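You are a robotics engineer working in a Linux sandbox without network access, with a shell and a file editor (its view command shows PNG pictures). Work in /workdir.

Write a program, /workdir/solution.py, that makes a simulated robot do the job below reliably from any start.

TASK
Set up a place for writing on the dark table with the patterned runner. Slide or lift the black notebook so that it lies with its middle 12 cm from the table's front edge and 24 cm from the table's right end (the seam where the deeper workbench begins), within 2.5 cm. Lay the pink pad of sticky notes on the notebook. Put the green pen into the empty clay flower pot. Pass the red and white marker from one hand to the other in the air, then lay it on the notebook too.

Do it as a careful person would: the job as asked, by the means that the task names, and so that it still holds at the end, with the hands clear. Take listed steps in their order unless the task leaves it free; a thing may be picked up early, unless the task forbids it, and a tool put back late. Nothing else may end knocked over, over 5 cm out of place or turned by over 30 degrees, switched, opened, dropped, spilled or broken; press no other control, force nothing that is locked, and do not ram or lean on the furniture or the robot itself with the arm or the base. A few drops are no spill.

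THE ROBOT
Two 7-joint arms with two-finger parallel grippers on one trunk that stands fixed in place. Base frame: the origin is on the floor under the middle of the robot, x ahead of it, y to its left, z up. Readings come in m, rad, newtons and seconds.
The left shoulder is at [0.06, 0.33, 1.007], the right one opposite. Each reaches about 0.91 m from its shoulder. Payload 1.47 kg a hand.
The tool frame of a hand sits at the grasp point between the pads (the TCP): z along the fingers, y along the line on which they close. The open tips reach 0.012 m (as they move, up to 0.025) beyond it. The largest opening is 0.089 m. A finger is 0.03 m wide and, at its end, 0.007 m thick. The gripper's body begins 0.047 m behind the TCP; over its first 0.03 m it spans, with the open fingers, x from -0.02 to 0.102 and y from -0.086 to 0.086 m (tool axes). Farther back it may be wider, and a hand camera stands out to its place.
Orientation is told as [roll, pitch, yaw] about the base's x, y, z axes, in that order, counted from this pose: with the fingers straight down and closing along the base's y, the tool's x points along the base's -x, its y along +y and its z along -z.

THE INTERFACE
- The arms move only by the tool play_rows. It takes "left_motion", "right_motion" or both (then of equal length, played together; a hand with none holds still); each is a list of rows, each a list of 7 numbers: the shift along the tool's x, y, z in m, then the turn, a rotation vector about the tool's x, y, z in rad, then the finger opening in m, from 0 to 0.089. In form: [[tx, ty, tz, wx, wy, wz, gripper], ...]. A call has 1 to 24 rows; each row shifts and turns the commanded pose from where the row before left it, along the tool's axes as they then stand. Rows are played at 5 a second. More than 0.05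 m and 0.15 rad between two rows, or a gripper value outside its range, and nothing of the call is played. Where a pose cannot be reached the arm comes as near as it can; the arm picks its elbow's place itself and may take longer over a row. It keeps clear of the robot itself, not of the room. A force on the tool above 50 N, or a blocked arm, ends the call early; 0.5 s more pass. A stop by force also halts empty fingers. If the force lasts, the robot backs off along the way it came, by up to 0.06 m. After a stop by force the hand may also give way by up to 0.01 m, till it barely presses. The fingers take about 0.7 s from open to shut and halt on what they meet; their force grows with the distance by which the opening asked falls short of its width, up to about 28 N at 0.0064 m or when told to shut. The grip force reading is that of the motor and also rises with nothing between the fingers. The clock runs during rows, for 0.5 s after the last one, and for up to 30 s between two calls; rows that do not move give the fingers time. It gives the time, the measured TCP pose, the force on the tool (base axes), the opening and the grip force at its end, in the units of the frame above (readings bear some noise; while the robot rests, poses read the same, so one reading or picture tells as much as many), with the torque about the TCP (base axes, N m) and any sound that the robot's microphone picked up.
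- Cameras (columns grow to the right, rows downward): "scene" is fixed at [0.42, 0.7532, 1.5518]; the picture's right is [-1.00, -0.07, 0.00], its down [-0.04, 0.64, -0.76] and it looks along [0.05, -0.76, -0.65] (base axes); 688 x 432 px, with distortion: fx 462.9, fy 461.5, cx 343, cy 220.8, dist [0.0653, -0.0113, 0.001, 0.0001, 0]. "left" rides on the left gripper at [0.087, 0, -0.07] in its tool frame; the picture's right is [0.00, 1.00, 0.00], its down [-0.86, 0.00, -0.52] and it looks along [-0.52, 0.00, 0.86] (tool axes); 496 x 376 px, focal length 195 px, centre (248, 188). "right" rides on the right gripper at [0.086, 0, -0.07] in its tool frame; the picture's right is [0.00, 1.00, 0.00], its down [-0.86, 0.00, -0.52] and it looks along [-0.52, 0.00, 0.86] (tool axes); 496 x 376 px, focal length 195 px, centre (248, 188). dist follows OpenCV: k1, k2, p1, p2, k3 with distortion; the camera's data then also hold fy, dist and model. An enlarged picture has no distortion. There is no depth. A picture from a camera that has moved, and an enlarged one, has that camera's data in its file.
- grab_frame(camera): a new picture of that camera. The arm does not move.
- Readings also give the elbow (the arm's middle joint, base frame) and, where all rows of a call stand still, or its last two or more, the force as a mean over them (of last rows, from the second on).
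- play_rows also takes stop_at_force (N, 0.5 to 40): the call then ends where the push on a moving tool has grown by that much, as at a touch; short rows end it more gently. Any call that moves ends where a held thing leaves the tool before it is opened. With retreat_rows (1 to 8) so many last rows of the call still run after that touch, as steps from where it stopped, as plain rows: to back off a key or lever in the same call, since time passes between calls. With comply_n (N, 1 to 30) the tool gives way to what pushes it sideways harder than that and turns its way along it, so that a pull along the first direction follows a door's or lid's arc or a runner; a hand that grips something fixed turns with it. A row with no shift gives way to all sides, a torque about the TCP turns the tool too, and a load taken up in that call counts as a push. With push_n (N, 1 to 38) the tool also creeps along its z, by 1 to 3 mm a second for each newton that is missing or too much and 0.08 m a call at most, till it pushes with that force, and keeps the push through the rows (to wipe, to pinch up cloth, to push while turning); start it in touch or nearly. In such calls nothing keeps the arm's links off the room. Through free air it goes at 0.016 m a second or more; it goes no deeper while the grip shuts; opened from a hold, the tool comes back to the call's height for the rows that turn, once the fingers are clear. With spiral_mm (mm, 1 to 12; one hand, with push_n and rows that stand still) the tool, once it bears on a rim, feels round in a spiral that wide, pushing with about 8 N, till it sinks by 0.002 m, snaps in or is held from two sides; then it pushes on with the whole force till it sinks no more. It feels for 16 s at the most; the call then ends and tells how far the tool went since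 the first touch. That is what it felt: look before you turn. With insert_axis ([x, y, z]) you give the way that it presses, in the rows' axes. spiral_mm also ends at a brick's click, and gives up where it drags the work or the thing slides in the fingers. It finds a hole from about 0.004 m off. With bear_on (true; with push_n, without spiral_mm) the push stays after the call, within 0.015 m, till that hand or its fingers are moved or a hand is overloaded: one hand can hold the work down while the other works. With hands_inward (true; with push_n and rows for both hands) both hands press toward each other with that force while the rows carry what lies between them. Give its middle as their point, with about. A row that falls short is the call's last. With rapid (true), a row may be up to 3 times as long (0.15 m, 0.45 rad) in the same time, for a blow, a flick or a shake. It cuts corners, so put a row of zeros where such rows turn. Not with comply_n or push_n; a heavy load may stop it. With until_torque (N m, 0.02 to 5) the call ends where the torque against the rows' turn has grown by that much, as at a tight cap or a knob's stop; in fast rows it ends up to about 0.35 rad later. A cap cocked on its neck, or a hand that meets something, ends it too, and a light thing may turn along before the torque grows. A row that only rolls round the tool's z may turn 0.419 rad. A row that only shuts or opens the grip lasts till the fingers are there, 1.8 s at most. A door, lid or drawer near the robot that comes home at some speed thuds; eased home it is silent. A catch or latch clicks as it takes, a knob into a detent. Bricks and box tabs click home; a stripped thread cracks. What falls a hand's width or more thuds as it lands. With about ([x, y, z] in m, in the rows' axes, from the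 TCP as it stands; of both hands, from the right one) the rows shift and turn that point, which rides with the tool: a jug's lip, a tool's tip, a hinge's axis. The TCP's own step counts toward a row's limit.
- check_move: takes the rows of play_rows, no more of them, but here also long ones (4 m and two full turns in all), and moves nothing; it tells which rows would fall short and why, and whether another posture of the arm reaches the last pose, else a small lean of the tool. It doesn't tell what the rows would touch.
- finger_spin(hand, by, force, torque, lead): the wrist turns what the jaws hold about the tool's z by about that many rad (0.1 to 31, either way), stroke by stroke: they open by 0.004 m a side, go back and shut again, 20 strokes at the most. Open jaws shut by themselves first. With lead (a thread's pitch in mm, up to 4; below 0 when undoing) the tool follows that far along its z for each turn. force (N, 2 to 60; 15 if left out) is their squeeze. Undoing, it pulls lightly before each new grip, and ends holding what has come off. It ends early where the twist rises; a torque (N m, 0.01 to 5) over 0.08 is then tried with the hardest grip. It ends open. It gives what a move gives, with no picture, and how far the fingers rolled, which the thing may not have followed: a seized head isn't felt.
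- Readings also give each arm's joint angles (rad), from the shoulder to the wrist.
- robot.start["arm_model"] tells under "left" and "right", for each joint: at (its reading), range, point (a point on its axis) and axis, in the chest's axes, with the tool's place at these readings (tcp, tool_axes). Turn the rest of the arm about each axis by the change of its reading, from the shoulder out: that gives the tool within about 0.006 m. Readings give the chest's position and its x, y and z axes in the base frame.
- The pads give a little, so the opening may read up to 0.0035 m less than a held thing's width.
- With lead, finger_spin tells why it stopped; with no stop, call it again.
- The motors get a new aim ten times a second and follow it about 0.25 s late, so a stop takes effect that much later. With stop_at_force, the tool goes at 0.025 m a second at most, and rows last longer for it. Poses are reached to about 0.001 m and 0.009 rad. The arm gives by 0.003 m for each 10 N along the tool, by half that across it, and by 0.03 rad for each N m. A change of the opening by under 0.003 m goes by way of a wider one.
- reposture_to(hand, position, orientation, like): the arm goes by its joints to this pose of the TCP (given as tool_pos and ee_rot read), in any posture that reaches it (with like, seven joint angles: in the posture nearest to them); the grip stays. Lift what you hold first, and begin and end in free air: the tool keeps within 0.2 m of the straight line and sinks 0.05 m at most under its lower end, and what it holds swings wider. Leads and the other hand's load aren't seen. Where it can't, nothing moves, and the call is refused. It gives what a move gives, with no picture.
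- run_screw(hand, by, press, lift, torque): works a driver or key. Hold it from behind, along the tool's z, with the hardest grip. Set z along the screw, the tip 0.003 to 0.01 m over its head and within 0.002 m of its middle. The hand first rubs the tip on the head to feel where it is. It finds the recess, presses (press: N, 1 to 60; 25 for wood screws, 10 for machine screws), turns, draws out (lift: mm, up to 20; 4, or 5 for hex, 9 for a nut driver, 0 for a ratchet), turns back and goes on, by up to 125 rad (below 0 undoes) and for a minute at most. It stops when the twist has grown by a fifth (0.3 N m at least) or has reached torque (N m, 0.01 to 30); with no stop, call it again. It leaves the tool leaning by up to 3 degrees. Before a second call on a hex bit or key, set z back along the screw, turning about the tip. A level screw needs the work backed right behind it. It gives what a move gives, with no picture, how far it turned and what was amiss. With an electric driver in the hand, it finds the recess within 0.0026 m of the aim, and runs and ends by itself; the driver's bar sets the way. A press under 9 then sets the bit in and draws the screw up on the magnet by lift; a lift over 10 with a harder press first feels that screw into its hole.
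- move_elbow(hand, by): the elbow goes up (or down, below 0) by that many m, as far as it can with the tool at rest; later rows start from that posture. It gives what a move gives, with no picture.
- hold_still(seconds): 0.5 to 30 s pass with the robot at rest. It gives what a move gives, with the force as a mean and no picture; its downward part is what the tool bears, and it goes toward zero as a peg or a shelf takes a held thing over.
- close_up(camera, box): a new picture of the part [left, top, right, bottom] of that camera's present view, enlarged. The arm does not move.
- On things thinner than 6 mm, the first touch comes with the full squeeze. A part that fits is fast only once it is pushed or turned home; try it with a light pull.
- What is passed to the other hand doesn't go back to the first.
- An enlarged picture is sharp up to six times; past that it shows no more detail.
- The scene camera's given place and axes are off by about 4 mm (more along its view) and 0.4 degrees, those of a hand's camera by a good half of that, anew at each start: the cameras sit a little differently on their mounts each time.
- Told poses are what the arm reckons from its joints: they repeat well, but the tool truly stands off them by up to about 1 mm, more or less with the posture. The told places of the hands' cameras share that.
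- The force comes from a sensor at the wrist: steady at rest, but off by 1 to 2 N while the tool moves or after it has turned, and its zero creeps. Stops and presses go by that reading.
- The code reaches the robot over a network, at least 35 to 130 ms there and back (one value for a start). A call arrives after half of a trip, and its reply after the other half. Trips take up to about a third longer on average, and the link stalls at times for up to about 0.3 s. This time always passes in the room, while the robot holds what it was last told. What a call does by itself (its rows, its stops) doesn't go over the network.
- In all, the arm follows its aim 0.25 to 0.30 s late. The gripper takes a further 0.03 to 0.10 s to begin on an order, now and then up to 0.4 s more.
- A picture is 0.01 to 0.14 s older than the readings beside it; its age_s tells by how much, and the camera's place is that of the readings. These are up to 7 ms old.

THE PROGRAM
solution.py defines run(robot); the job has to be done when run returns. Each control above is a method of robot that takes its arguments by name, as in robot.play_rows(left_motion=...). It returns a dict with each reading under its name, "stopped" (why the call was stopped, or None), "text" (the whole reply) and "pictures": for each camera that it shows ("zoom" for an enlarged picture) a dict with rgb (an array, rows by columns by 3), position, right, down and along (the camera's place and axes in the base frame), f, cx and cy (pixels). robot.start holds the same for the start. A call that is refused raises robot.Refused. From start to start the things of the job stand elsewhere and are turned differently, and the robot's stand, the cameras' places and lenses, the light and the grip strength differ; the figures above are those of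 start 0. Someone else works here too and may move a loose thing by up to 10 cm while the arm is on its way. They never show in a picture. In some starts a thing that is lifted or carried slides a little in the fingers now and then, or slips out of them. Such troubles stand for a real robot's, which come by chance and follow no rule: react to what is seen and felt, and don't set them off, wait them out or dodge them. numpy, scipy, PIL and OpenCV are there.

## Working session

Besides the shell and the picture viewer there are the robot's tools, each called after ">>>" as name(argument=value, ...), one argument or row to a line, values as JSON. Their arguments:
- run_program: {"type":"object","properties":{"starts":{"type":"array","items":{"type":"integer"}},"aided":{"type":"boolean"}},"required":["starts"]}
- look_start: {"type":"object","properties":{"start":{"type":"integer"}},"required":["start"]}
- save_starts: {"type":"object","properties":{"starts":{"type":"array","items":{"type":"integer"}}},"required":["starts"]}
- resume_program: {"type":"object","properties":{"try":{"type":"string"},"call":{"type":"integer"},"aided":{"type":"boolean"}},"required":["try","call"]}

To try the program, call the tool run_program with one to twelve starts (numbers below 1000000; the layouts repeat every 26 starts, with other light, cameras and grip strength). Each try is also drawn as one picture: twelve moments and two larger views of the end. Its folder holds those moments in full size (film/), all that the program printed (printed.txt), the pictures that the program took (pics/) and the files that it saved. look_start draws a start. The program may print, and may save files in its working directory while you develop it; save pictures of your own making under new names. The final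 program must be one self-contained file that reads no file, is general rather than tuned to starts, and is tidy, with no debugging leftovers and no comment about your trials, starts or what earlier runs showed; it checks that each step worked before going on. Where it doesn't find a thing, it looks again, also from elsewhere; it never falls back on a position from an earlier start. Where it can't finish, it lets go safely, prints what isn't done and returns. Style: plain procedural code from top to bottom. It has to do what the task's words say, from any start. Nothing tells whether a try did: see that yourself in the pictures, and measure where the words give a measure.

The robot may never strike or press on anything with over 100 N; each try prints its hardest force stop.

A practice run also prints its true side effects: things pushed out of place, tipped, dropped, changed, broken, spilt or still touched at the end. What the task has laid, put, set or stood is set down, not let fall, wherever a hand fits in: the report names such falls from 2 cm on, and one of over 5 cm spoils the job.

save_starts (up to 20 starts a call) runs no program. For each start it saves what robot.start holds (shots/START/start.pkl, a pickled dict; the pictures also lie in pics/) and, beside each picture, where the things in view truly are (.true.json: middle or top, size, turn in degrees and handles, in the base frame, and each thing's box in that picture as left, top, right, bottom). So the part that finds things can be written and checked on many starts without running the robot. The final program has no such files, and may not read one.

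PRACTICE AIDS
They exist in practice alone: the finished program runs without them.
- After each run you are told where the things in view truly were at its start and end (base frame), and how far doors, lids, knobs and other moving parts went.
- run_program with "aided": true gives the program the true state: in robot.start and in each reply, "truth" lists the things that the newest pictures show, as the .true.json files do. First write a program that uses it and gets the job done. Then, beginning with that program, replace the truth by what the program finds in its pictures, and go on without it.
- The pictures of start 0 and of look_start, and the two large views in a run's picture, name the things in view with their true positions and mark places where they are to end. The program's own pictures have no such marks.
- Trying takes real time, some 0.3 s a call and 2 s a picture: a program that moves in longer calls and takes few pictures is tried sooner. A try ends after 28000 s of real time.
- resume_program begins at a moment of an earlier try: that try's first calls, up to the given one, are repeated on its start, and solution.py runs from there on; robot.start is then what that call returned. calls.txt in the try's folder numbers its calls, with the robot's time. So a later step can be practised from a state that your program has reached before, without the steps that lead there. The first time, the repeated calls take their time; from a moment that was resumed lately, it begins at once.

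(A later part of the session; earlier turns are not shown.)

>>> run_program(
  starts=[200,201,202,203,204,205,206,207,208,209,210,211],
)

```text
start 200: the program ran to its end; ended at 327 s after 197 calls; force stops 0; side effects: none; picture: runs/015_start200/film.png
truly, at the start (base frame, m): black notebook middle [0.5, 0.121, 0.909], turned 0.0 degrees; dark table top top [0.54, -0.17, 0.9], turned -90.0 degrees; sticky notes middle [0.65, 0.18, 0.905], turned -90.0 degrees; pen middle [0.561, 0.31, 0.905], turned -28.0 degrees; clay plant pot middle [0.666, 0.056, 0.95], turned -103.0 degrees; marker pen middle [0.763, -0.301, 0.911], turned -8.0 degrees; notebook cover middle [0.501, 0.121, 0.917], turned to -0.0 degrees (shut 0.0, open 178.0); elastic band middle [0.552, 0.121, 0.918], slid to -0.0 (shut 0.0, open 0.029)
truly, at the end (base frame, m): black notebook middle [0.574, -0.149, 0.909], turned 0.0 degrees; dark table top top [0.54, -0.17, 0.9], turned -90.0 degrees; sticky notes middle [0.571, -0.098, 0.923], turned -89.0 degrees; pen middle [0.675, 0.044, 0.965], turned 122.0 degrees; clay plant pot middle [0.666, 0.056, 0.95], turned -103.0 degrees; marker pen middle [0.577, -0.203, 0.929], turned 179.0 degrees; hex driver middle [0.566, 0.443, 0.908], turned -86.0 degrees; hex driver middle [0.565, 0.461, 0.908], turned -88.0 degrees; bottle opener middle [0.505, -0.346, 0.906], turned -146.0 degrees; key ring middle [0.537, -0.325, 0.903], turned to -0.5 degrees (shut -5.0, open 150.0); notebook cover middle [0.575, -0.149, 0.917], turned to -0.0 degrees (shut 0.0, open 178.0); battery pack middle [0.724, 0.399, 0.937], turned -75.0 degrees
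truly, parts that move: notebook cover turns from 0 (shut) to 178 (open) degrees: -0 at the start, -0 to -0 on the way, -0 at the end; elastic band slides from 0 (shut) to 29 (open) mm: -0 at the start, -0 to 0.8 on the way, 0.8 at the end; carton outer flap turns from 0 (shut) to 110 (open) degrees: 112 at the start, 112 to 112 on the way, 112 at the end; carton inner flap turns from 0 (shut) to 110 (open) degrees: 122 at the start, 107 to 122 on the way, 107 at the end; toadstool garden turns from 0 (shut) to 360 (open) degrees: -0 at the start, -0 to -0 on the way, -0 at the end; key ring turns from -5 (shut) to 150 (open) degrees: -0.5 at the start, -0.5 to -0.5 on the way, -0.5 at the end; carton inner flap turns from 0 (shut) to 110 (open) degrees: 122 at the start, 122 to 122 on the way, 122 at the end; carton inner flap turns from 0 (shut) to 110 (open) degrees: 107 at the start, 107 to 107 on the way, 107 at the end
Trying again to slide the notebook to its place: the notebook seems to have been moved

start 201: the program ran to its end; ended at 286 s after 173 calls; force stops 0; side effects: none; picture: runs/015_start201/film.png
truly, at the start (base frame, m): black notebook middle [0.55, 0.121, 0.909], turned 0.0 degrees; dark table top top [0.59, -0.17, 0.9], turned -90.0 degrees; sticky notes middle [0.7, 0.18, 0.905], turned -90.0 degrees; pen middle [0.603, 0.291, 0.905], turned 176.0 degrees; clay plant pot middle [0.731, 0.041, 0.95], turned 77.0 degrees; marker pen middle [0.768, -0.16, 0.909], turned -101.0 degrees; notebook cover middle [0.551, 0.121, 0.917], turned to -0.0 degrees (shut 0.0, open 178.0); elastic band middle [0.603, 0.121, 0.918], slid to -0.0 (shut 0.0, open 0.029)
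truly, at the end (base frame, m): black notebook middle [0.622, -0.149, 0.909], turned 1.0 degrees; dark table top top [0.59, -0.17, 0.9], turned -90.0 degrees; sticky notes middle [0.599, -0.094, 0.923], turned -90.0 degrees; pen middle [0.742, 0.031, 0.965], turned 124.0 degrees; clay plant pot middle [0.731, 0.041, 0.95], turned 77.0 degrees; marker pen middle [0.627, -0.189, 0.927], turned 4.0 degrees; hex driver middle [0.616, 0.442, 0.908], turned -86.0 degrees; hex driver middle [0.615, 0.461, 0.908], turned -88.0 degrees; bottle opener middle [0.555, -0.346, 0.906], turned -146.0 degrees; hex driver middle [0.614, 0.48, 0.908], turned -88.0 degrees; key ring middle [0.586, -0.325, 0.903], turned to -0.5 degrees (shut -5.0, open 150.0)
truly, parts that move: notebook cover turns from 0 (shut) to 178 (open) degrees: -0 at the start, -0 to -0 on the way, -0 at the end; elastic band slides from 0 (shut) to 29 (open) mm: -0 at the start, -0 to -0 on the way, 0 at the end; carton outer flap turns from 0 (shut) to 110 (open) degrees: 112 at the start, 112 to 112 on the way, 112 at the end; carton inner flap turns from 0 (shut) to 110 (open) degrees: 122 at the start, 107 to 122 on the way, 107 at the end; toadstool garden turns from 0 (shut) to 360 (open) degrees: -0 at the start, -0 to -0 on the way, -0 at the end; key ring turns from -5 (shut) to 150 (open) degrees: -0.5 at the start, -0.5 to -0.5 on the way, -0.5 at the end; winding key turns from 0 (shut) to 190 (open) degrees: -0 at the start, -0 to -0 on the way, -0 at the end; carton inner flap turns from 0 (shut) to 110 (open) degrees: 107 at the start, 107 to 107 on the way, 107 at the end

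start 202: the program ran to its end; ended at 337 s after 197 calls; force stops 0; side effects: none; picture: runs/015_start202/film.png
truly, at the start (base frame, m): black notebook middle [0.55, 0.121, 0.909], turned 0.0 degrees; dark table top top [0.59, -0.17, 0.9], turned -90.0 degrees; sticky notes middle [0.683, 0.151, 0.905], turned -82.0 degrees; pen middle [0.65, 0.318, 0.905], turned 86.0 degrees; clay plant pot middle [0.763, -0.02, 0.95], turned 92.0 degrees; marker pen middle [0.795, -0.274, 0.909], turned 51.0 degrees; notebook cover middle [0.551, 0.121, 0.917], turned to -0.0 degrees (shut 0.0, open 178.0); elastic band middle [0.603, 0.121, 0.918], slid to -0.0 (shut 0.0, open 0.029); bottle opener middle [0.555, -0.346, 0.906], turned -146.0 degrees
truly, at the end (base frame, m): black notebook middle [0.619, -0.151, 0.909], turned 0.0 degrees; dark table top top [0.59, -0.17, 0.9], turned -90.0 degrees; sticky notes middle [0.598, -0.099, 0.923], turned -90.0 degrees; pen middle [0.773, -0.031, 0.965], turned 121.0 degrees; clay plant pot middle [0.763, -0.02, 0.95], turned 92.0 degrees; marker pen middle [0.62, -0.188, 0.929], turned -166.0 degrees; hex driver middle [0.616, 0.442, 0.908], turned -86.0 degrees; hex driver middle [0.615, 0.461, 0.908], turned -88.0 degrees; hex driver middle [0.614, 0.48, 0.908], turned -88.0 degrees; bottle opener middle [0.555, -0.346, 0.906], turned -146.0 degrees; hex driver middle [0.613, 0.499, 0.908], turned -88.0 degrees
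truly, parts that move: notebook cover turns from 0 (shut) to 178 (open) degrees: -0 at the start, -0 to -0 on the way, -0 at the end; elastic band slides from 0 (shut) to 29 (open) mm: -0 at the start, -0 to -0 on the way, 0 at the end; carton outer flap turns from 0 (shut) to 110 (open) degrees: 112 at the start, 112 to 112 on the way, 112 at the end; carton inner flap turns from 0 (shut) to 110 (open) degrees: 122 at the start, 107 to 122 on the way, 122 at the end; toadstool garden turns from 0 (shut) to 360 (open) degrees: -0 at the start, -0 to -0 on the way, -0 at the end; key ring turns from -5 (shut) to 150 (open) degrees: -0.5 at the start, -0.5 to -0.5 on the way, -0.5 at the end; carton inner flap turns from 0 (shut) to 110 (open) degrees: 122 at the start, 122 to 122 on the way, 122 at the end; carton inner flap turns from 0 (shut) to 110 (open) degrees: 107 at the start, 107 to 107 on the way, 107 at the end

start 203: the program ran to its end; ended at 285 s after 173 calls; force stops 0; side effects: none; picture: runs/015_start203/film.png
truly, at the start (base frame, m): black notebook middle [0.5, 0.121, 0.909], turned 0.0 degrees; dark table top top [0.54, -0.17, 0.9], turned -90.0 degrees; sticky notes middle [0.65, 0.18, 0.905], turned -90.0 degrees; pen middle [0.568, 0.309, 0.905], turned 41.0 degrees; clay plant pot middle [0.709, 0.048, 0.95], turned 178.0 degrees; marker pen middle [0.75, -0.106, 0.909], turned -78.0 degrees; notebook cover middle [0.501, 0.121, 0.917], turned to -0.0 degrees (shut 0.0, open 178.0); elastic band middle [0.553, 0.121, 0.918], slid to -0.0 (shut 0.0, open 0.029); key ring middle [0.536, -0.325, 0.903], turned to -0.5 degrees (shut -5.0, open 150.0); bottle opener middle [0.505, -0.346, 0.906], turned -146.0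 degrees; hex driver middle [0.566, 0.442, 0.908], turned -86.0 degrees
truly, at the end (base frame, m): black notebook middle [0.569, -0.147, 0.909], turned 1.0 degrees; dark table top top [0.54, -0.17, 0.9], turned -90.0 degrees; sticky notes middle [0.567, -0.098, 0.923], turned -90.0 degrees; pen middle [0.718, 0.037, 0.965], turned 116.0 degrees; clay plant pot middle [0.709, 0.048, 0.95], turned 178.0 degrees; marker pen middle [0.576, -0.2, 0.927], turned 2.0 degrees; hex driver middle [0.566, 0.442, 0.908], turned -86.0 degrees; hex driver middle [0.565, 0.461, 0.908], turned -88.0 degrees; hex driver middle [0.564, 0.48, 0.908], turned -88.0 degrees; bottle opener middle [0.505, -0.346, 0.906], turned -146.0 degrees; key ring middle [0.536, -0.325, 0.903], turned to -0.5 degrees (shut -5.0, open 150.0); notebook cover middle [0.57, -0.147, 0.917], turned to -0.0 degrees (shut 0.0, open 178.0); battery pack middle [0.724, 0.399, 0.937], turned -75.0 degrees
truly, parts that move: notebook cover turns from 0 (shut) to 178 (open) degrees: -0 at the start, -0 to -0 on the way, -0 at the end; elastic band slides from 0 (shut) to 29 (open) mm: -0 at the start, -0 to 1.1 on the way, 1.1 at the end; key ring turns from -5 (shut) to 150 (open) degrees: -0.5 at the start, -0.5 to -0.5 on the way, -0.5 at the end; carton outer flap turns from 0 (shut) to 110 (open) degrees: 112 at the start, 112 to 112 on the way, 112 at the end; carton inner flap turns from 0 (shut) to 110 (open) degrees: 122 at the start, 107 to 122 on the way, 107 at the end; toadstool garden turns from 0 (shut) to 360 (open) degrees: -0 at the start, -0 to -0 on the way, -0 at the end; carton outer flap turns from 0 (shut) to 110 (open) degrees: 112 at the start, 112 to 112 on the way, 112 at the end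; carton outer flap turns from 0 (shut) to 110 (open) degrees: 83 at the start, 83 to 83 on the way, 83 at the end

start 204: the program ran to its end; ended at 268 s after 167 calls; force stops 0; side effects: none; picture: runs/015_start204/film.png
truly, at the start (base frame, m): black notebook middle [0.5, 0.121, 0.909], turned 0.0 degrees; dark table top top [0.54, -0.17, 0.9], turned -90.0 degrees; sticky notes middle [0.65, 0.18, 0.905], turned -90.0 degrees; pen middle [0.567, 0.285, 0.905], turned 10.0 degrees; clay plant pot middle [0.724, -0.02, 0.95], turned 6.0 degrees; marker pen middle [0.748, -0.201, 0.909], turned 52.0 degrees; notebook cover middle [0.501, 0.121, 0.917], turned to -0.0 degrees (shut 0.0, open 178.0); elastic band middle [0.553, 0.121, 0.918], slid to -0.0 (shut 0.0, open 0.029); bottle opener middle [0.505, -0.346, 0.906], turned -146.0 degrees; key ring middle [0.536, -0.325, 0.903], turned to -0.5 degrees (shut -5.0, open 150.0)
truly, at the end (base frame, m): black notebook middle [0.569, -0.151, 0.909], turned 0.0 degrees; dark table top top [0.54, -0.17, 0.9], turned -90.0 degrees; sticky notes middle [0.568, -0.102, 0.923], turned -90.0 degrees; pen middle [0.732, -0.033, 0.965], turned 112.0 degrees; clay plant pot middle [0.724, -0.02, 0.95], turned 6.0 degrees; marker pen middle [0.57, -0.204, 0.929], turned 178.0 degrees; bottle opener middle [0.505, -0.346, 0.906], turned -146.0 degrees; key ring middle [0.536, -0.325, 0.903], turned to -0.5 degrees (shut -5.0, open 150.0); notebook cover middle [0.57, -0.151, 0.917], turned to -0.0 degrees (shut 0.0, open 178.0)
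truly, parts that move: notebook cover turns from 0 (shut) to 178 (open) degrees: -0 at the start, -0 to -0 on the way, -0 at the end; elastic band slides from 0 (shut) to 29 (open) mm: -0 at the start, -0 to -0 on the way, 0 at the end; key ring turns from -5 (shut) to 150 (open) degrees: -0.5 at the start, -0.5 to -0.5 on the way, -0.5 at the end; carton outer flap turns from 0 (shut) to 110 (open) degrees: 112 at the start, 112 to 112 on the way, 112 at the end; carton inner flap turns from 0 (shut) to 110 (open) degrees: 122 at the start, 122 to 122 on the way, 122 at the end; toadstool garden turns from 0 (shut) to 360 (open) degrees: -0 at the start, -0 to -0 on the way, -0 at the end; carton inner flap turns from 0 (shut) to 110 (open) degrees: 122 at the start, 122 to 122 on the way, 122 at the end; carton inner flap turns from 0 (shut) to 110 (open) degrees: 107 at the start, 107 to 107 on the way, 107 at the end

start 205: the program ran to its end; ended at 302 s after 172 calls; force stops 0; side effects: none; picture: runs/015_start205/film.png
truly, at the start (base frame, m): black notebook middle [0.5, 0.121, 0.909], turned 0.0 degrees; dark table top top [0.54, -0.17, 0.9], turned -90.0 degrees; sticky notes middle [0.638, 0.179, 0.905], turned -67.0 degrees; pen middle [0.554, 0.374, 0.905], turned -28.0 degrees; clay plant pot middle [0.727, 0.01, 0.95], turned 90.0 degrees; marker pen middle [0.754, -0.228, 0.909], turned 102.0 degrees; notebook cover middle [0.501, 0.121, 0.917], turned to -0.0 degrees (shut 0.0, open 178.0); elastic band middle [0.552, 0.121, 0.918], slid to -0.0 (shut 0.0, open 0.029)
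truly, at the end (base frame, m): black notebook middle [0.57, -0.15, 0.909], turned 1.0 degrees; dark table top top [0.54, -0.17, 0.9], turned -90.0 degrees; sticky notes middle [0.567, -0.1, 0.923], turned -90.0 degrees; pen middle [0.741, 0.002, 0.965], turned 128.0 degrees; clay plant pot middle [0.727, 0.01, 0.95], turned 90.0 degrees; marker pen middle [0.573, -0.196, 0.927], turned 2.0 degrees; hex driver middle [0.566, 0.443, 0.908], turned -86.0 degrees; hex driver middle [0.565, 0.461, 0.908], turned -88.0 degrees; hex driver middle [0.564, 0.481, 0.908], turned -88.0 degrees; bottle opener middle [0.505, -0.346, 0.906], turned -146.0 degrees; hex driver middle [0.562, 0.5, 0.908], turned -88.0 degrees; key ring middle [0.537, -0.325, 0.903], turned to -0.5 degrees (shut -5.0, open 150.0); red battery lead middle [0.72, 0.42, 0.992]; black battery lead middle [0.725, 0.419, 0.995]; pack A white balance plug middle [0.72, 0.434, 0.978], turned 15.0 degrees; notebook cover middle [0.571, -0.15, 0.917], turned to -0.0 degrees (shut 0.0, open 178.0)
truly, parts that move: notebook cover turns from 0 (shut) to 178 (open) degrees: -0 at the start, -0 to -0 on the way, -0 at the end; elastic band slides from 0 (shut) to 29 (open) mm: -0 at the start, -0 to 1 on the way, 1 at the end; carton outer flap turns from 0 (shut) to 110 (open) degrees: 112 at the start, 112 to 112 on the way, 112 at the end; carton inner flap turns from 0 (shut) to 110 (open) degrees: 122 at the start, 107 to 122 on the way, 122 at the end; toadstool garden turns from 0 (shut) to 360 (open) degrees: -0 at the start, -0 to -0 on the way, -0 at the end; key ring turns from -5 (shut) to 150 (open) degrees: -0.5 at the start, -0.5 to -0.5 on the way, -0.5 at the end; carton outer flap turns from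 0 (shut) to 110 (open) degrees: 112 at the start, 112 to 112 on the way, 112 at the end; carton inner flap turns from 0 (shut) to 110 (open) degrees: 107 at the start, 107 to 107 on the way, 107 at the end

start 206: the program ran to its end; ended at 291 s after 174 calls; force stops 0; side effects: none; picture: runs/015_start206/film.png
truly, at the start (base frame, m): black notebook middle [0.55, 0.121, 0.909], turned 0.0 degrees; dark table top top [0.59, -0.17, 0.9], turned -90.0 degrees; sticky notes middle [0.7, 0.18, 0.905], turned -90.0 degrees; pen middle [0.638, 0.326, 0.905], turned -107.0 degrees; clay plant pot middle [0.728, 0.054, 0.95], turned -93.0 degrees; marker pen middle [0.822, -0.259, 0.909], turned 79.0 degrees; notebook cover middle [0.551, 0.121, 0.917], turned to -0.0 degrees (shut 0.0, open 178.0); elastic band middle [0.602, 0.121, 0.918], slid to -0.0 (shut 0.0, open 0.029)
truly, at the end (base frame, m): black notebook middle [0.621, -0.148, 0.909], turned 0.0 degrees; dark table top top [0.59, -0.17, 0.9], turned -90.0 degrees; sticky notes middle [0.616, -0.098, 0.923], turned -90.0 degrees; pen middle [0.74, 0.045, 0.965], turned 121.0 degrees; clay plant pot middle [0.728, 0.054, 0.95], turned -93.0 degrees; marker pen middle [0.622, -0.185, 0.929], turned -165.0 degrees; hex driver middle [0.616, 0.443, 0.908], turned -86.0 degrees; hex driver middle [0.615, 0.461, 0.908], turned -88.0 degrees; bottle opener middle [0.555, -0.346, 0.906], turned -146.0 degrees; hex driver middle [0.614, 0.481, 0.908], turned -88.0 degrees; hex driver middle [0.612, 0.5, 0.908], turned -88.0 degrees; key ring middle [0.587, -0.325, 0.903], turned to -0.5 degrees (shut -5.0, open 150.0)
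truly, parts that move: notebook cover turns from 0 (shut) to 178 (open) degrees: -0 at the start, -0 to -0 on the way, -0 at the end; elastic band slides from 0 (shut) to 29 (open) mm: -0 at the start, -0 to -0 on the way, 0 at the end; carton outer flap turns from 0 (shut) to 110 (open) degrees: 112 at the start, 112 to 112 on the way, 112 at the end; carton inner flap turns from 0 (shut) to 110 (open) degrees: 122 at the start, 107 to 122 on the way, 107 at the end; toadstool garden turns from 0 (shut) to 360 (open) degrees: -0 at the start, -0 to -0 on the way, -0 at the end; key ring turns from -5 (shut) to 150 (open) degrees: -0.5 at the start, -0.5 to -0.5 on the way, -0.5 at the end; winding key turns from 0 (shut) to 190 (open) degrees: -0 at the start, -0 to -0 on the way, -0 at the end; carton inner flap turns from 0 (shut) to 110 (open) degrees: 107 at the start, 107 to 107 on the way, 107 at the end

start 207: the program ran to its end; ended at 276 s after 168 calls; force stops 0; side effects: none; picture: runs/015_start207/film.png
truly, at the start (base frame, m): black notebook middle [0.5, 0.171, 0.909], turned 0.0 degrees; dark table top top [0.54, -0.12, 0.9], turned -90.0 degrees; sticky notes middle [0.66, 0.198, 0.905], turned 86.0 degrees; pen middle [0.571, 0.363, 0.905], turned -115.0 degrees; clay plant pot middle [0.712, -0.012, 0.95], turned 2.0 degrees; marker pen middle [0.768, -0.287, 0.909], turned 119.0 degrees; notebook cover middle [0.501, 0.171, 0.917], turned to -0.0 degrees (shut 0.0, open 178.0); elastic band middle [0.552, 0.171, 0.918], slid to -0.0 (shut 0.0, open 0.029)
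truly, at the end (base frame, m): black notebook middle [0.571, -0.098, 0.909], turned 0.0 degrees; dark table top top [0.54, -0.12, 0.9], turned -90.0 degrees; sticky notes middle [0.55, -0.045, 0.923], turned 90.0 degrees; pen middle [0.72, -0.024, 0.965], turned 117.0 degrees; clay plant pot middle [0.712, -0.012, 0.95], turned 2.0 degrees; marker pen middle [0.575, -0.143, 0.927], turned -2.0 degrees; hex driver middle [0.566, 0.493, 0.908], turned -86.0 degrees; hex driver middle [0.565, 0.511, 0.908], turned -88.0 degrees; hex driver middle [0.564, 0.531, 0.908], turned -88.0 degrees; bottle opener middle [0.505, -0.296, 0.906], turned -146.0 degrees; key ring middle [0.537, -0.275, 0.903], turned to -0.5 degrees (shut -5.0, open 150.0); red battery lead middle [0.72, 0.47, 0.992]; black battery lead middle [0.725, 0.469, 0.995]; pack A white balance plug middle [0.72, 0.484, 0.978], turned 15.0 degrees; balance lead middle [0.726, 0.46, 0.979]; narrow battery strap middle [0.687, 0.351, 0.903], turned -95.0 degrees
truly, parts that move: notebook cover turns from 0 (shut) to 178 (open) degrees: -0 at the start, -0 to -0 on the way, -0 at the end; elastic band slides from 0 (shut) to 29 (open) mm: -0 at the start, -0 to 1 on the way, 0.7 at the end; carton outer flap turns from 0 (shut) to 110 (open) degrees: 112 at the start, 112 to 112 on the way, 112 at the end; carton inner flap turns from 0 (shut) to 110 (open) degrees: 122 at the start, 107 to 122 on the way, 122 at the end; toadstool garden turns from 0 (shut) to 360 (open) degrees: -0 at the start, -0 to -0 on the way, -0 at the end; key ring turns from -5 (shut) to 150 (open) degrees: -0.5 at the start, -0.5 to -0.5 on the way, -0.5 at the end; winding key turns from 0 (shut) to 190 (open) degrees: -0 at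 the start, -0 to -0 on the way, -0 at the end; carton outer flap turns from 0 (shut) to 110 (open) degrees: 112 at the start, 112 to 112 on the way, 112 at the end

start 208: the program ran to its end; ended at 320 s after 191 calls; force stops 0; side effects: none; picture: runs/015_start208/film.png
truly, at the start (base frame, m): black notebook middle [0.5, 0.121, 0.909], turned 0.0 degrees; dark table top top [0.54, -0.17, 0.9], turned -90.0 degrees; sticky notes middle [0.681, 0.14, 0.905], turned 1.0 degrees; pen middle [0.61, 0.344, 0.905], turned 41.0 degrees; clay plant pot middle [0.7, 0.03, 0.95], turned -90.0 degrees; marker pen middle [0.706, -0.145, 0.909], turned -115.0 degrees; notebook cover middle [0.501, 0.121, 0.917], turned to -0.0 degrees (shut 0.0, open 178.0); key ring middle [0.536, -0.325, 0.903], turned to -0.5 degrees (shut -5.0, open 150.0); bottle opener middle [0.505, -0.346, 0.906], turned -146.0 degrees; elastic band middle [0.553, 0.121, 0.918], slid to -0.0 (shut 0.0, open 0.029)
truly, at the end (base frame, m): black notebook middle [0.571, -0.151, 0.909], turned 1.0 degrees; dark table top top [0.54, -0.17, 0.9], turned -90.0 degrees; sticky notes middle [0.568, -0.102, 0.923], turned 1.0 degrees; pen middle [0.708, 0.019, 0.965], turned 117.0 degrees; clay plant pot middle [0.7, 0.03, 0.95], turned -90.0 degrees; marker pen middle [0.575, -0.207, 0.929], turned 180.0 degrees; hex driver middle [0.566, 0.442, 0.908], turned -86.0 degrees; hex driver middle [0.565, 0.461, 0.908], turned -88.0 degrees; hex driver middle [0.564, 0.48, 0.908], turned -88.0 degrees; hex driver middle [0.563, 0.499, 0.908], turned -88.0 degrees; bottle opener middle [0.505, -0.346, 0.906], turned -146.0 degrees; key ring middle [0.536, -0.325, 0.903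], turned to -0.5 degrees (shut -5.0, open 150.0); red battery lead middle [0.72, 0.42, 0.992]; nut bag middle [0.499, 0.706, 0.929], turned -43.0 degrees; black battery lead middle [0.725, 0.419, 0.995]; pack A yellow plug middle [0.722, 0.476, 0.992], turned 7.0 degrees
truly, parts that move: notebook cover turns from 0 (shut) to 178 (open) degrees: -0 at the start, -0 to -0 on the way, -0 at the end; key ring turns from -5 (shut) to 150 (open) degrees: -0.5 at the start, -0.5 to -0.5 on the way, -0.5 at the end; elastic band slides from 0 (shut) to 29 (open) mm: -0 at the start, -0 to -0 on the way, 0 at the end; carton outer flap turns from 0 (shut) to 110 (open) degrees: 112 at the start, 112 to 112 on the way, 112 at the end; carton inner flap turns from 0 (shut) to 110 (open) degrees: 122 at the start, 107 to 122 on the way, 107 at the end; toadstool garden turns from 0 (shut) to 360 (open) degrees: -0 at the start, -0 to -0 on the way, -0 at the end; carton inner flap turns from 0 (shut) to 110 (open) degrees: 107 at the start, 107 to 107 on the way, 107 at the end; carton inner flap turns from 0 (shut) to 110 (open) degrees: 122 at the start, 122 to 122 on the way, 122 at the end
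Trying again to pass the marker over and lay it on the notebook: the marker is not in the right hand

start 209: the program ran to its end; ended at 305 s after 172 calls; force stops 0; side effects: none; picture: runs/015_start209/film.png
truly, at the start (base frame, m): black notebook middle [0.5, 0.171, 0.909], turned 0.0 degrees; dark table top top [0.54, -0.12, 0.9], turned -90.0 degrees; sticky notes middle [0.675, 0.194, 0.905], turned 82.0 degrees; pen middle [0.561, 0.364, 0.905], turned 120.0 degrees; clay plant pot middle [0.7, 0.08, 0.95], turned -90.0 degrees; marker pen middle [0.742, -0.153, 0.909], turned -128.0 degrees; notebook cover middle [0.501, 0.171, 0.917], turned to -0.0 degrees (shut 0.0, open 178.0)
truly, at the end (base frame, m): black notebook middle [0.571, -0.099, 0.909], turned 0.0 degrees; dark table top top [0.54, -0.12, 0.9], turned -90.0 degrees; sticky notes middle [0.569, -0.051, 0.923], turned 90.0 degrees; pen middle [0.709, 0.069, 0.965], turned 118.0 degrees; clay plant pot middle [0.7, 0.08, 0.95], turned -90.0 degrees; marker pen middle [0.571, -0.147, 0.927], turned 2.0 degrees; hex driver middle [0.566, 0.493, 0.908], turned -86.0 degrees; hex driver middle [0.565, 0.511, 0.908], turned -88.0 degrees; hex driver middle [0.564, 0.531, 0.908], turned -88.0 degrees; bottle opener middle [0.505, -0.296, 0.906], turned -146.0 degrees; key ring middle [0.537, -0.275, 0.903], turned to -0.5 degrees (shut -5.0, open 150.0); red battery lead middle [0.72, 0.47, 0.992]; black battery lead middle [0.725, 0.469, 0.995]; pack A white balance plug middle [0.72, 0.484, 0.978], turned 15.0 degrees; narrow battery strap middle [0.687, 0.351, 0.903], turned -95.0 degrees; battery pack middle [0.724, 0.449, 0.937], turned -75.0 degrees
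truly, parts that move: notebook cover turns from 0 (shut) to 178 (open) degrees: -0 at the start, -0 to -0 on the way, -0 at the end; elastic band slides from 0 (shut) to 29 (open) mm: -0 at the start, -0 to 1 on the way, 1 at the end; carton outer flap turns from 0 (shut) to 110 (open) degrees: 112 at the start, 112 to 112 on the way, 112 at the end; carton inner flap turns from 0 (shut) to 110 (open) degrees: 122 at the start, 107 to 122 on the way, 122 at the end; toadstool garden turns from 0 (shut) to 360 (open) degrees: -0 at the start, -0 to -0 on the way, -0 at the end; key ring turns from -5 (shut) to 150 (open) degrees: -0.5 at the start, -0.5 to -0.5 on the way, -0.5 at the end; winding key turns from 0 (shut) to 190 (open) degrees: -0 at the start, -0 to -0 on the way, -0 at the end; carton inner flap turns from 0 (shut) to 110 (open) degrees: 107 at the start, 107 to 107 on the way, 107 at the end

start 210: the program ran to its end; ended at 290 s after 184 calls; force stops 0; side effects: none; picture: runs/015_start210/film.png
truly, at the start (base frame, m): black notebook middle [0.5, 0.071, 0.909], turned 0.0 degrees; dark table top top [0.54, -0.22, 0.9], turned -90.0 degrees; sticky notes middle [0.635, 0.105, 0.905], turned 88.0 degrees; pen middle [0.546, 0.331, 0.905], turned -15.0 degrees; clay plant pot middle [0.661, -0.018, 0.95], turned 99.0 degrees; marker pen middle [0.676, -0.212, 0.909], turned 84.0 degrees; notebook cover middle [0.501, 0.071, 0.917], turned to -0.0 degrees (shut 0.0, open 178.0); elastic band middle [0.553, 0.071, 0.918], slid to -0.0 (shut 0.0, open 0.029); hex driver middle [0.566, 0.392, 0.908], turned -86.0 degrees; bottle opener middle [0.505, -0.396, 0.906], turned -146.0 degrees; key ring middle [0.536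, -0.375, 0.903], turned to -0.5 degrees (shut -5.0, open 150.0); hex driver middle [0.565, 0.411, 0.908], turned -88.0 degrees; hex driver middle [0.564, 0.43, 0.908], turned -88.0 degrees
truly, at the end (base frame, m): black notebook middle [0.57, -0.203, 0.909], turned 0.0 degrees; dark table top top [0.54, -0.22, 0.9], turned -90.0 degrees; sticky notes middle [0.566, -0.153, 0.923], turned 90.0 degrees; pen middle [0.671, -0.029, 0.965], turned 124.0 degrees; clay plant pot middle [0.661, -0.018, 0.95], turned 99.0 degrees; marker pen middle [0.574, -0.24, 0.927], turned 17.0 degrees; hex driver middle [0.564, 0.43, 0.908], turned -88.0 degrees; bottle opener middle [0.505, -0.396, 0.906], turned -146.0 degrees; hex driver middle [0.565, 0.411, 0.908], turned -88.0 degrees; hex driver middle [0.563, 0.449, 0.908], turned -88.0 degrees; hex driver middle [0.566, 0.392, 0.908], turned -86.0 degrees; key ring middle [0.536, -0.375, 0.903], turned to -0.5 degrees (shut -5.0, open 150.0); nut bag middle [0.499, 0.656, 0.929], turned -43.0 degrees; notebook cover middle [0.571, -0.203, 0.917], turned to -0.0 degrees (shut 0.0, open 178.0); pack A yellow plug middle [0.722, 0.426, 0.992], turned 7.0 degrees; red battery lead middle [0.72, 0.37, 0.992]
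truly, parts that move: notebook cover turns from 0 (shut) to 178 (open) degrees: -0 at the start, -0 to -0 on the way, -0 at the end; elastic band slides from 0 (shut) to 29 (open) mm: -0 at the start, -0 to -0 on the way, 0 at the end; key ring turns from -5 (shut) to 150 (open) degrees: -0.5 at the start, -0.5 to -0.5 on the way, -0.5 at the end; carton outer flap turns from 0 (shut) to 110 (open) degrees: 112 at the start, 112 to 112 on the way, 112 at the end; carton inner flap turns from 0 (shut) to 110 (open) degrees: 122 at the start, 107 to 122 on the way, 107 at the end; toadstool garden turns from 0 (shut) to 360 (open) degrees: -0 at the start, -0 to -0 on the way, -0 at the end; carton inner flap turns from 0 (shut) to 110 (open) degrees: 122 at the start, 122 to 122 on the way, 122 at the end; carton inner flap turns from 0 (shut) to 110 (open) degrees: 107 at the start, 107 to 107 on the way, 107 at the end
Trying again to pass the marker over and lay it on the notebook: a finger met something beside the marker

start 211: the program ran to its end; ended at 300 s after 185 calls; force stops 0; side effects: none; picture: runs/015_start211/film.png
truly, at the start (base frame, m): black notebook middle [0.5, 0.071, 0.909], turned 0.0 degrees; dark table top top [0.54, -0.22, 0.9], turned -90.0 degrees; sticky notes middle [0.669, 0.137, 0.905], turned 168.0 degrees; pen middle [0.578, 0.258, 0.905], turned -121.0 degrees; clay plant pot middle [0.674, -0.006, 0.95], turned 120.0 degrees; marker pen middle [0.684, -0.193, 0.909], turned 80.0 degrees; notebook cover middle [0.501, 0.071, 0.917], turned to -0.0 degrees (shut 0.0, open 178.0); bottle opener middle [0.505, -0.396, 0.906], turned -146.0 degrees; elastic band middle [0.552, 0.071, 0.918],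 slid to -0.0 (shut 0.0, open 0.029)
truly, at the end (base frame, m): black notebook middle [0.57, -0.205, 0.909], turned 1.0 degrees; dark table top top [0.54, -0.22, 0.9], turned -90.0 degrees; sticky notes middle [0.548, -0.151, 0.923], turned -179.0 degrees; pen middle [0.683, -0.018, 0.965], turned 118.0 degrees; clay plant pot middle [0.674, -0.006, 0.95], turned 120.0 degrees; marker pen middle [0.574, -0.265, 0.928], turned -165.0 degrees; bottle opener middle [0.505, -0.396, 0.906], turned -146.0 degrees; hex driver middle [0.565, 0.411, 0.908], turned -88.0 degrees; hex driver middle [0.566, 0.393, 0.908], turned -86.0 degrees; notebook cover middle [0.572, -0.204, 0.917], turned to -0.0 degrees (shut 0.0, open 178.0); pack A yellow plug middle [0.722, 0.426, 0.992], turned 7.0 degrees; red battery lead middle [0.72, 0.37, 0.992]; black battery lead middle [0.725, 0.369, 0.995]; pack A white balance plug middle [0.72, 0.384, 0.978], turned 15.0 degrees; balance lead middle [0.726, 0.36, 0.979]; charger manual middle [0.713, 0.446, 0.934], its own corners [[0.65, 0.481, 0.934], [0.676, 0.385, 0.934], [0.776, 0.411, 0.934], [0.751, 0.508, 0.934]], 100% lying open
truly, parts that move: notebook cover turns from 0 (shut) to 178 (open) degrees: -0 at the start, -0 to -0 on the way, -0 at the end; elastic band slides from 0 (shut) to 29 (open) mm: -0 at the start, -0 to -0 on the way, 0 at the end; carton outer flap turns from 0 (shut) to 110 (open) degrees: 112 at the start, 112 to 112 on the way, 112 at the end; carton inner flap turns from 0 (shut) to 110 (open) degrees: 122 at the start, 122 to 122 on the way, 122 at the end; carton inner flap turns from 0 (shut) to 110 (open) degrees: 107 at the start, 107 to 107 on the way, 107 at the end; key ring turns from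 -5 (shut) to 150 (open) degrees: -0.5 at the start, -0.5 to -0.5 on the way, -0.5 at the end; carton inner flap turns from 0 (shut) to 110 (open) degrees: 122 at the start, 107 to 122 on the way, 107 at the end; toadstool garden turns from 0 (shut) to 360 (open) degrees: -0 at the start, -0 to -0 on the way, -0 at the end
Trying again to put the pen into the pot: the pen seems to have been moved
```

```bash
cd /workdir && ls -la solution.py && wc -l solution.py && ls runs | tail -15 && for s in 200 208 210 211; do echo "== $s"; cat runs/015_start$s/printed.txt; ls runs/015_start$s; done
```

```text
-rw-r--r-- 1 agent agent 66223 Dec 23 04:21 solution.py
1390 solution.py
014_start120
014_start121
014_start122
015_start200
015_start201
015_start202
015_start203
015_start204
015_start205
015_start206
015_start207
015_start208
015_start209
015_start210
015_start211
== 200
Trying again to slide the notebook to its place: the notebook seems to have been moved
calls.txt
film
film.png
pics
printed.txt
solution.py
== 208
Trying again to pass the marker over and lay it on the notebook: the marker is not in the right hand
calls.txt
film
film.png
pics
printed.txt
solution.py
== 210
Trying again to pass the marker over and lay it on the notebook: a finger met something beside the marker
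calls.txt
film
film.png
pics
printed.txt
solution.py
== 211
Trying again to put the pen into the pot: the pen seems to have been moved
calls.txt
film
film.png
pics
printed.txt
solution.py
```

View /workdir/runs/015_start208/film.png

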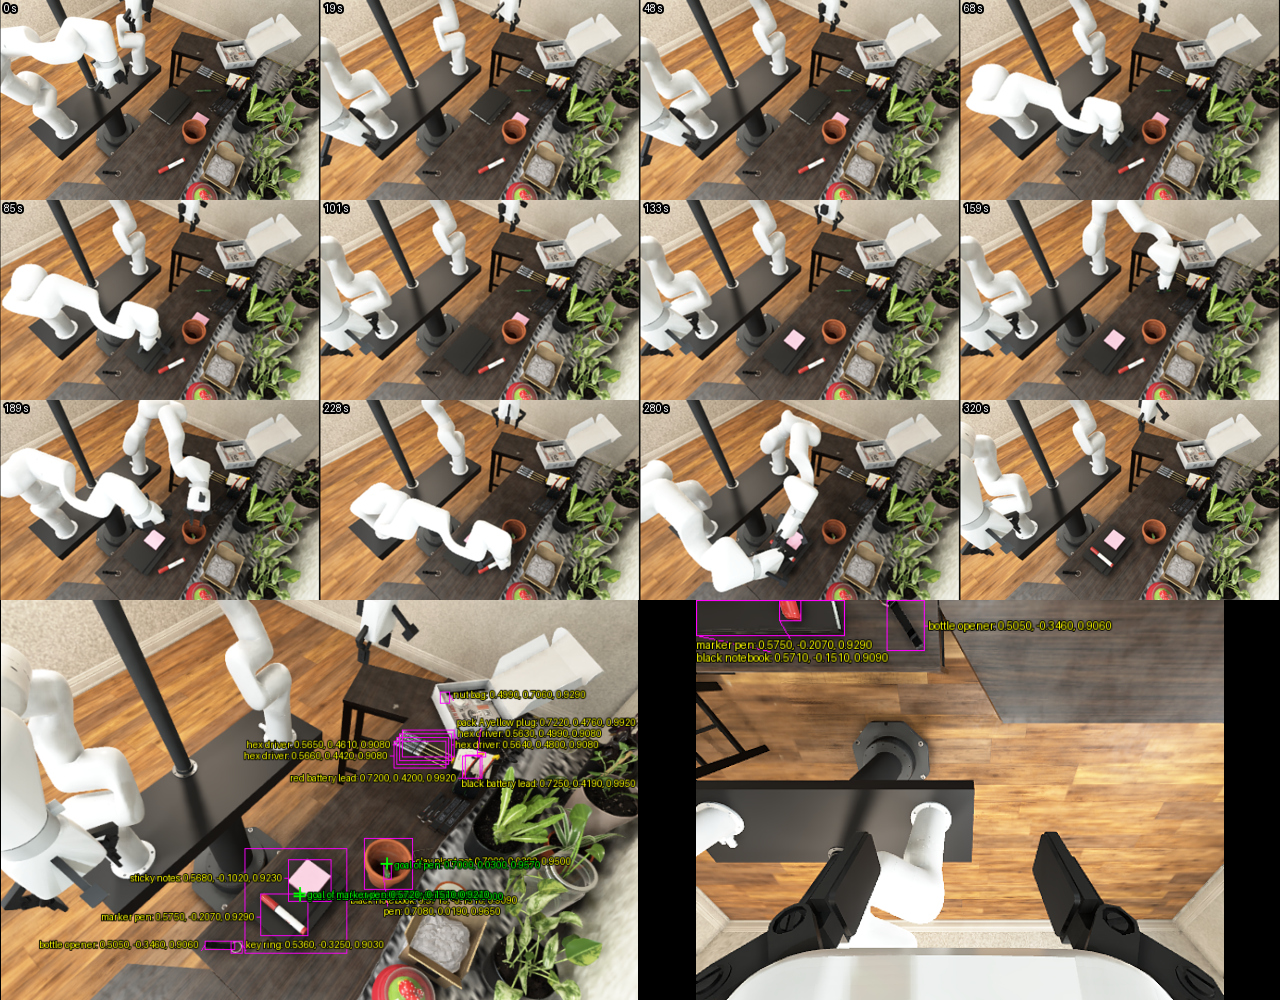

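```bash
cd /workdir && cmp solution.py runs/015_start208/solution.py && echo same; sed -n 1,400p runs/015_start208/calls.txt | cut -c1-220 | tail -130; ls runs/015_start208/pics | tail -60
```

```text
same
62 98.6 s check_move
63 101.3 s play_rows
64 101.5 s check_move
65 105.3 s play_rows
66 105.4 s grab_frame
67 106.0 s check_move
68 109.8 s play_rows
69 110.0 s grab_frame
70 111.3 s play_rows
71 113.2 s play_rows
72 114.9 s play_rows
73 116.1 s play_rows
74 116.4 s check_move
75 120.8 s play_rows
76 123.3 s play_rows
77 124.4 s play_rows
78 125.3 s play_rows
79 127.3 s play_rows
80 129.0 s play_rows
81 129.1 s check_move
82 133.0 s play_rows
83 133.2 s check_move
84 135.8 s play_rows
85 135.9 s grab_frame
86 138.6 s check_move
87 141.5 s play_rows
88 141.7 s check_move
89 145.5 s play_rows
90 145.6 s grab_frame
91 146.8 s check_move
92 149.8 s play_rows
93 150.0 s grab_frame
94 150.4 s check_move
95 154.9 s play_rows
96 155.0 s grab_frame
97 156.5 s play_rows
98 158.6 s play_rows
99 160.4 s play_rows
100 161.7 s play_rows
101 162.0 s check_move
102 165.2 s play_rows
103 165.5 s check_move
104 169.4 s play_rows
105 169.6 s check_move
106 174.5 s play_rows
107 174.6 s grab_frame
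108 175.1 s check_move
109 176.0 s play_rows
110 179.4 s play_rows
111 184.4 s play_rows
112 184.5 s grab_frame
113 185.5 s play_rows
114 187.5 s play_rows
115 189.0 s play_rows
116 191.2 s play_rows
117 191.3 s check_move
118 194.4 s play_rows
119 194.5 s check_move
120 198.0 s play_rows
121 198.1 s check_move
122 202.4 s play_rows
123 202.5 s grab_frame
124 205.2 s check_move
125 207.9 s play_rows
126 208.1 s check_move
127 211.7 s play_rows
128 211.8 s grab_frame
129 212.5 s check_move
130 216.8 s play_rows
131 216.9 s check_move
132 220.0 s play_rows
133 220.1 s grab_frame
134 220.7 s check_move
135 225.0 s play_rows
136 225.1 s grab_frame
137 226.5 s play_rows
138 228.3 s play_rows
139 230.2 s play_rows
140 231.5 s play_rows
141 231.6 s check_move
142 236.7 s play_rows
143 236.8 s grab_frame
144 239.2 s check_move
145 241.9 s play_rows
146 242.0 s check_move
147 246.3 s play_rows
148 246.4 s grab_frame
149 246.7 s check_move
150 251.0 s play_rows
151 251.1 s grab_frame
152 251.6 s check_move
153 254.9 s play_rows
154 255.0 s grab_frame
155 255.6 s check_move
156 258.7 s play_rows
157 258.8 s grab_frame
158 260.2 s play_rows
159 262.3 s play_rows
160 263.9 s play_rows
161 265.2 s play_rows
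162 265.4 s check_move
163 270.2 s play_rows
164 270.3 s check_move
165 274.4 s play_rows
166 274.5 s grab_frame
167 276.1 s play_rows
168 279.6 s play_rows
169 281.4 s play_rows
170 283.5 s play_rows
171 285.8 s play_rows
172 285.9 s check_move
173 288.2 s play_rows
174 288.3 s check_move
175 290.2 s play_rows
176 293.0 s play_rows
177 293.8 s play_rows
178 295.9 s play_rows
179 297.6 s play_rows
180 297.7 s check_move
181 302.7 s play_rows
182 302.9 s check_move
183 305.6 s play_rows
184 305.7 s grab_frame
185 309.0 s check_move
186 311.6 s play_rows
187 311.8 s check_move
188 315.3 s play_rows
189 315.4 s grab_frame
190 316.4 s check_move
191 319.8 s play_rows
022_left.json
022_left.png
026_left.json
026_left.png
029_left.json
029_left.png
033_left.json
033_left.png
040_right.json
040_right.png
046_right.json
046_right.png
057_right.json
057_right.png
062_right.json
062_right.png
072_right.json
072_right.png
076_right.json
076_right.png
082_left.json
082_left.png
086_left.json
086_left.png
105_right.json
105_right.png
111_left.json
111_left.png
115_left.json
115_left.png
118_left.json
118_left.png
131_right.json
131_right.png
137_right.json
137_right.png
150_right.json
150_right.png
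155_left.json
155_left.png
161_right.json
161_right.png
164_right.json
164_right.png
172_right.json
172_right.png
178_left.json
178_left.png
181_scene.json
181_scene.png
184_right.json
184_right.png
187_right.json
187_right.png
197_left.json
197_left.png
217_right.json
217_right.png
223_left.json
223_left.png
```

```bash
cd /workdir && grep -n "is not in the\|seems to have been moved\|met something beside" solution.py
```

```text
525:        raise RuntimeError(f"the {load['name']} is not in the {hand} hand")
715:    """Look again from close by, and return the thing as it is now. Raise if it seems to have been moved.
730:    raise RuntimeError(f"the {name} seems to have been moved")
997:                raise RuntimeError(f"a finger met something beside the {name}")
```

```bash
cd /workdir && sed -n 505,560p solution.py; sed -n 965,1030p solution.py; python3 -c "
from PIL import Image, ImageDraw
import os
d='runs/015_start208/pics/'
names=['155_left','161_right','164_right','172_right','178_left','181_scene','184_right','187_right','197_left']
W=496;H=376
im=Image.new('RGB',(W*3,H*3))
for i,n in enumerate(names):
    a=Image.open(d+n+'.png').convert('RGB').resize((W,H))
    ImageDraw.Draw(a).text((4,4),n,fill=(255,255,0))
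    im.paste(a,((i%3)*W,(i//3)*H))
im.save('/tmp/m208.png')
"
```

```text
def pose_of(w, hand):
    turn = Rotation.from_euler("xyz", w["reading"][hand + "_ee_rot"])
    return unwound(hand, np.r_[w["reading"][hand + "_tool_pos"], turn.as_euler("ZXY", degrees=True)])


def rows_for(start, steps, opening):
    poses = np.vstack([start, steps])
    axes = tool_axes(poses)
    shifts = np.einsum("nji,nj->ni", axes[:-1], np.diff(poses[:, :3], axis=0))
    turns = Rotation.from_matrix(np.swapaxes(axes[:-1], 1, 2) @ axes[1:]).as_rotvec()
    return np.c_[shifts, turns, np.full(len(steps), opening)].tolist()


def check_hold(w, hand):
    """Raise if the fingers are not as far apart as what they should hold is wide."""
    load = w["held"][hand]
    if load and not -0.006 < w["reading"][hand + "_grip_width"] - SIZE[load["name"]][1] < 0.007:
        w["held"][hand] = None
        raise RuntimeError(f"the {load['name']} is not in the {hand} hand")


def pause(w, hand):
    """Give the fingers a moment to settle, and check that they still hold."""
    w["reading"] = w["robot"].hold_still(seconds=0.5)
    check_hold(w, hand)


def glide(w, hand, poses, stride=0.035, **options):
    """Move on straight lines through the poses. True if a touch that was asked for ended it."""
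    for _ in range(3):
        start = pose_of(w, hand)
        poses = steps_through([start, *poses], stride, 8.1)
        rows = rows_for(start, poses, w["opening"][hand])
        for first in range(0, len(rows), 24):
            w["reading"] = w["robot"].play_rows(**{hand + "_motion": rows[first:first + 24]}, **options)
            stop = w["reading"]["stopped"]
            check_hold(w, hand)
            if stop:
                break
        if not stop or "held thing left" not in stop:
            break
        # This stop also comes where the fingers only leave what they pressed on.
        pause(w, hand)
        poses = poses[np.linalg.norm((poses - pose_of(w, hand)) * [1, 1, 1, 0.002, 0.002, 0.002], axis=1).argmin():]
    if stop and "stop_at_force" in options:
        return True
    if stop:
        raise RuntimeError(stop)
    miss = pose_of(w, hand) - poses[-1]
    if np.linalg.norm(miss[:3]) > 0.012 or abs(miss[3:]).max() > 4:
        raise RuntimeError(f"the {hand} hand did not get where it was sent")
    return False




def free_end(load):
    """The direction, in the tool frame, of the longer end of a held pen or marker."""
    return load["along"] * np.sign(load["along"] @ (load["middle"] - tip_length(SIZE[load["name"]][1]) * UP))


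def level_pitch(load):
    """The pitch of the hand at which its load is level."""
    return np.degrees(np.arctan(load["along"][2] / load["along"][0]))


def pick_up(w, hands, thing, offsets=()):
    """With the first of the hands that can, grip a thing after a look from just over it, and lift it a little."""
    name = thing["name"]
    grip = choose_grip(w, hands, thing, [*offsets, *GRIPS[name][0]])
    if not grip:
        draw_clear(w, hands, thing)
        raise RuntimeError(f"the {name} could not be gripped where it lay")
    hand, opening, offset, turn, roll, pitch = grip
    park(w, OTHER[hand])
    pose = unwound(hand, grip_pose(thing, offset, heading(thing["along"]) + turn, roll, pitch))
    over = drawn_in(hand, shifted(pose, 0.045 * UP))
    w["opening"][hand] = WIDE if clearance(w, hand, over, WIDE) > 0.012 else opening
    travel(w, hand, over)
    now = still_there(w, snap(w, hand), thing)
    pose = unwound(hand, grip_pose(now, offset, pose[3] + turn_between(thing, now), roll, pitch))
    w["opening"][hand] = opening
    try:
        glide(w, hand, [shifted(pose, 0.024 * UP)], 0.008)
        if feel(w, hand, pose):
            if pose_of(w, hand)[2] > pose[2] + 0.003:
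                raise RuntimeError(f"a finger met something beside the {name}")
            withdraw(w, hand, up=0.001)
        take_hold(w, hand, now)
    except RuntimeError:
        set_fingers(w, hand, opening)
        glide(w, hand, [over])
        raise
    del w["things"][name]
    from_edge = max(0.08 - on_table(w, now["middle"])[0], 0) * w["table axes"][:, 0]
    lifted = [shifted(pose, 0.035 * UP + share * from_edge) for share in (1, 0.7, 0.4, 0)]
    lifted = max(lifted, key=lambda end: min(clearance(w, hand, end, opening, (name,)), 0.01))
    glide(w, hand, drawn_in(hand, [shifted(pose, 0.012 * UP), lifted]), 0.012)
    return hand


def let_go(w, hand):
    """Open the fingers slowly and just enough, and return the thing as it is left."""
    load, w["held"][hand] = w["held"][hand], None
    name, pose = load["name"], pose_of(w, hand)
    set_fingers(w, hand, GRIPS[name][1], 5)
    middle = placed(pose, load["middle"])[0]
    return {"name": name, "middle": middle, "foot": middle[2] - SIZE[name][2] / 2,
            "along": toward(heading(tool_axes(pose) @ load["along"]))}


def lay_down(w, hand, places, foot, ignore=()):
    """Lay what the hand holds level at the best of the places (point, direction, cost)."""
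    load = w["held"][hand]
    name = load["name"]
    if name == "pad":
        turns, tilts, tolerable = range(0, 360, 90), list(itertools.product((-4, 0, 4), (-10, -5, 0, 5, 10))), 5
    else:
        turns, tilts, tolerable = (0, 180), [(roll, 0) for roll in range(-25, 26, 5)], 15
    level = np.clip(level_pitch(load), -35, 35)
```

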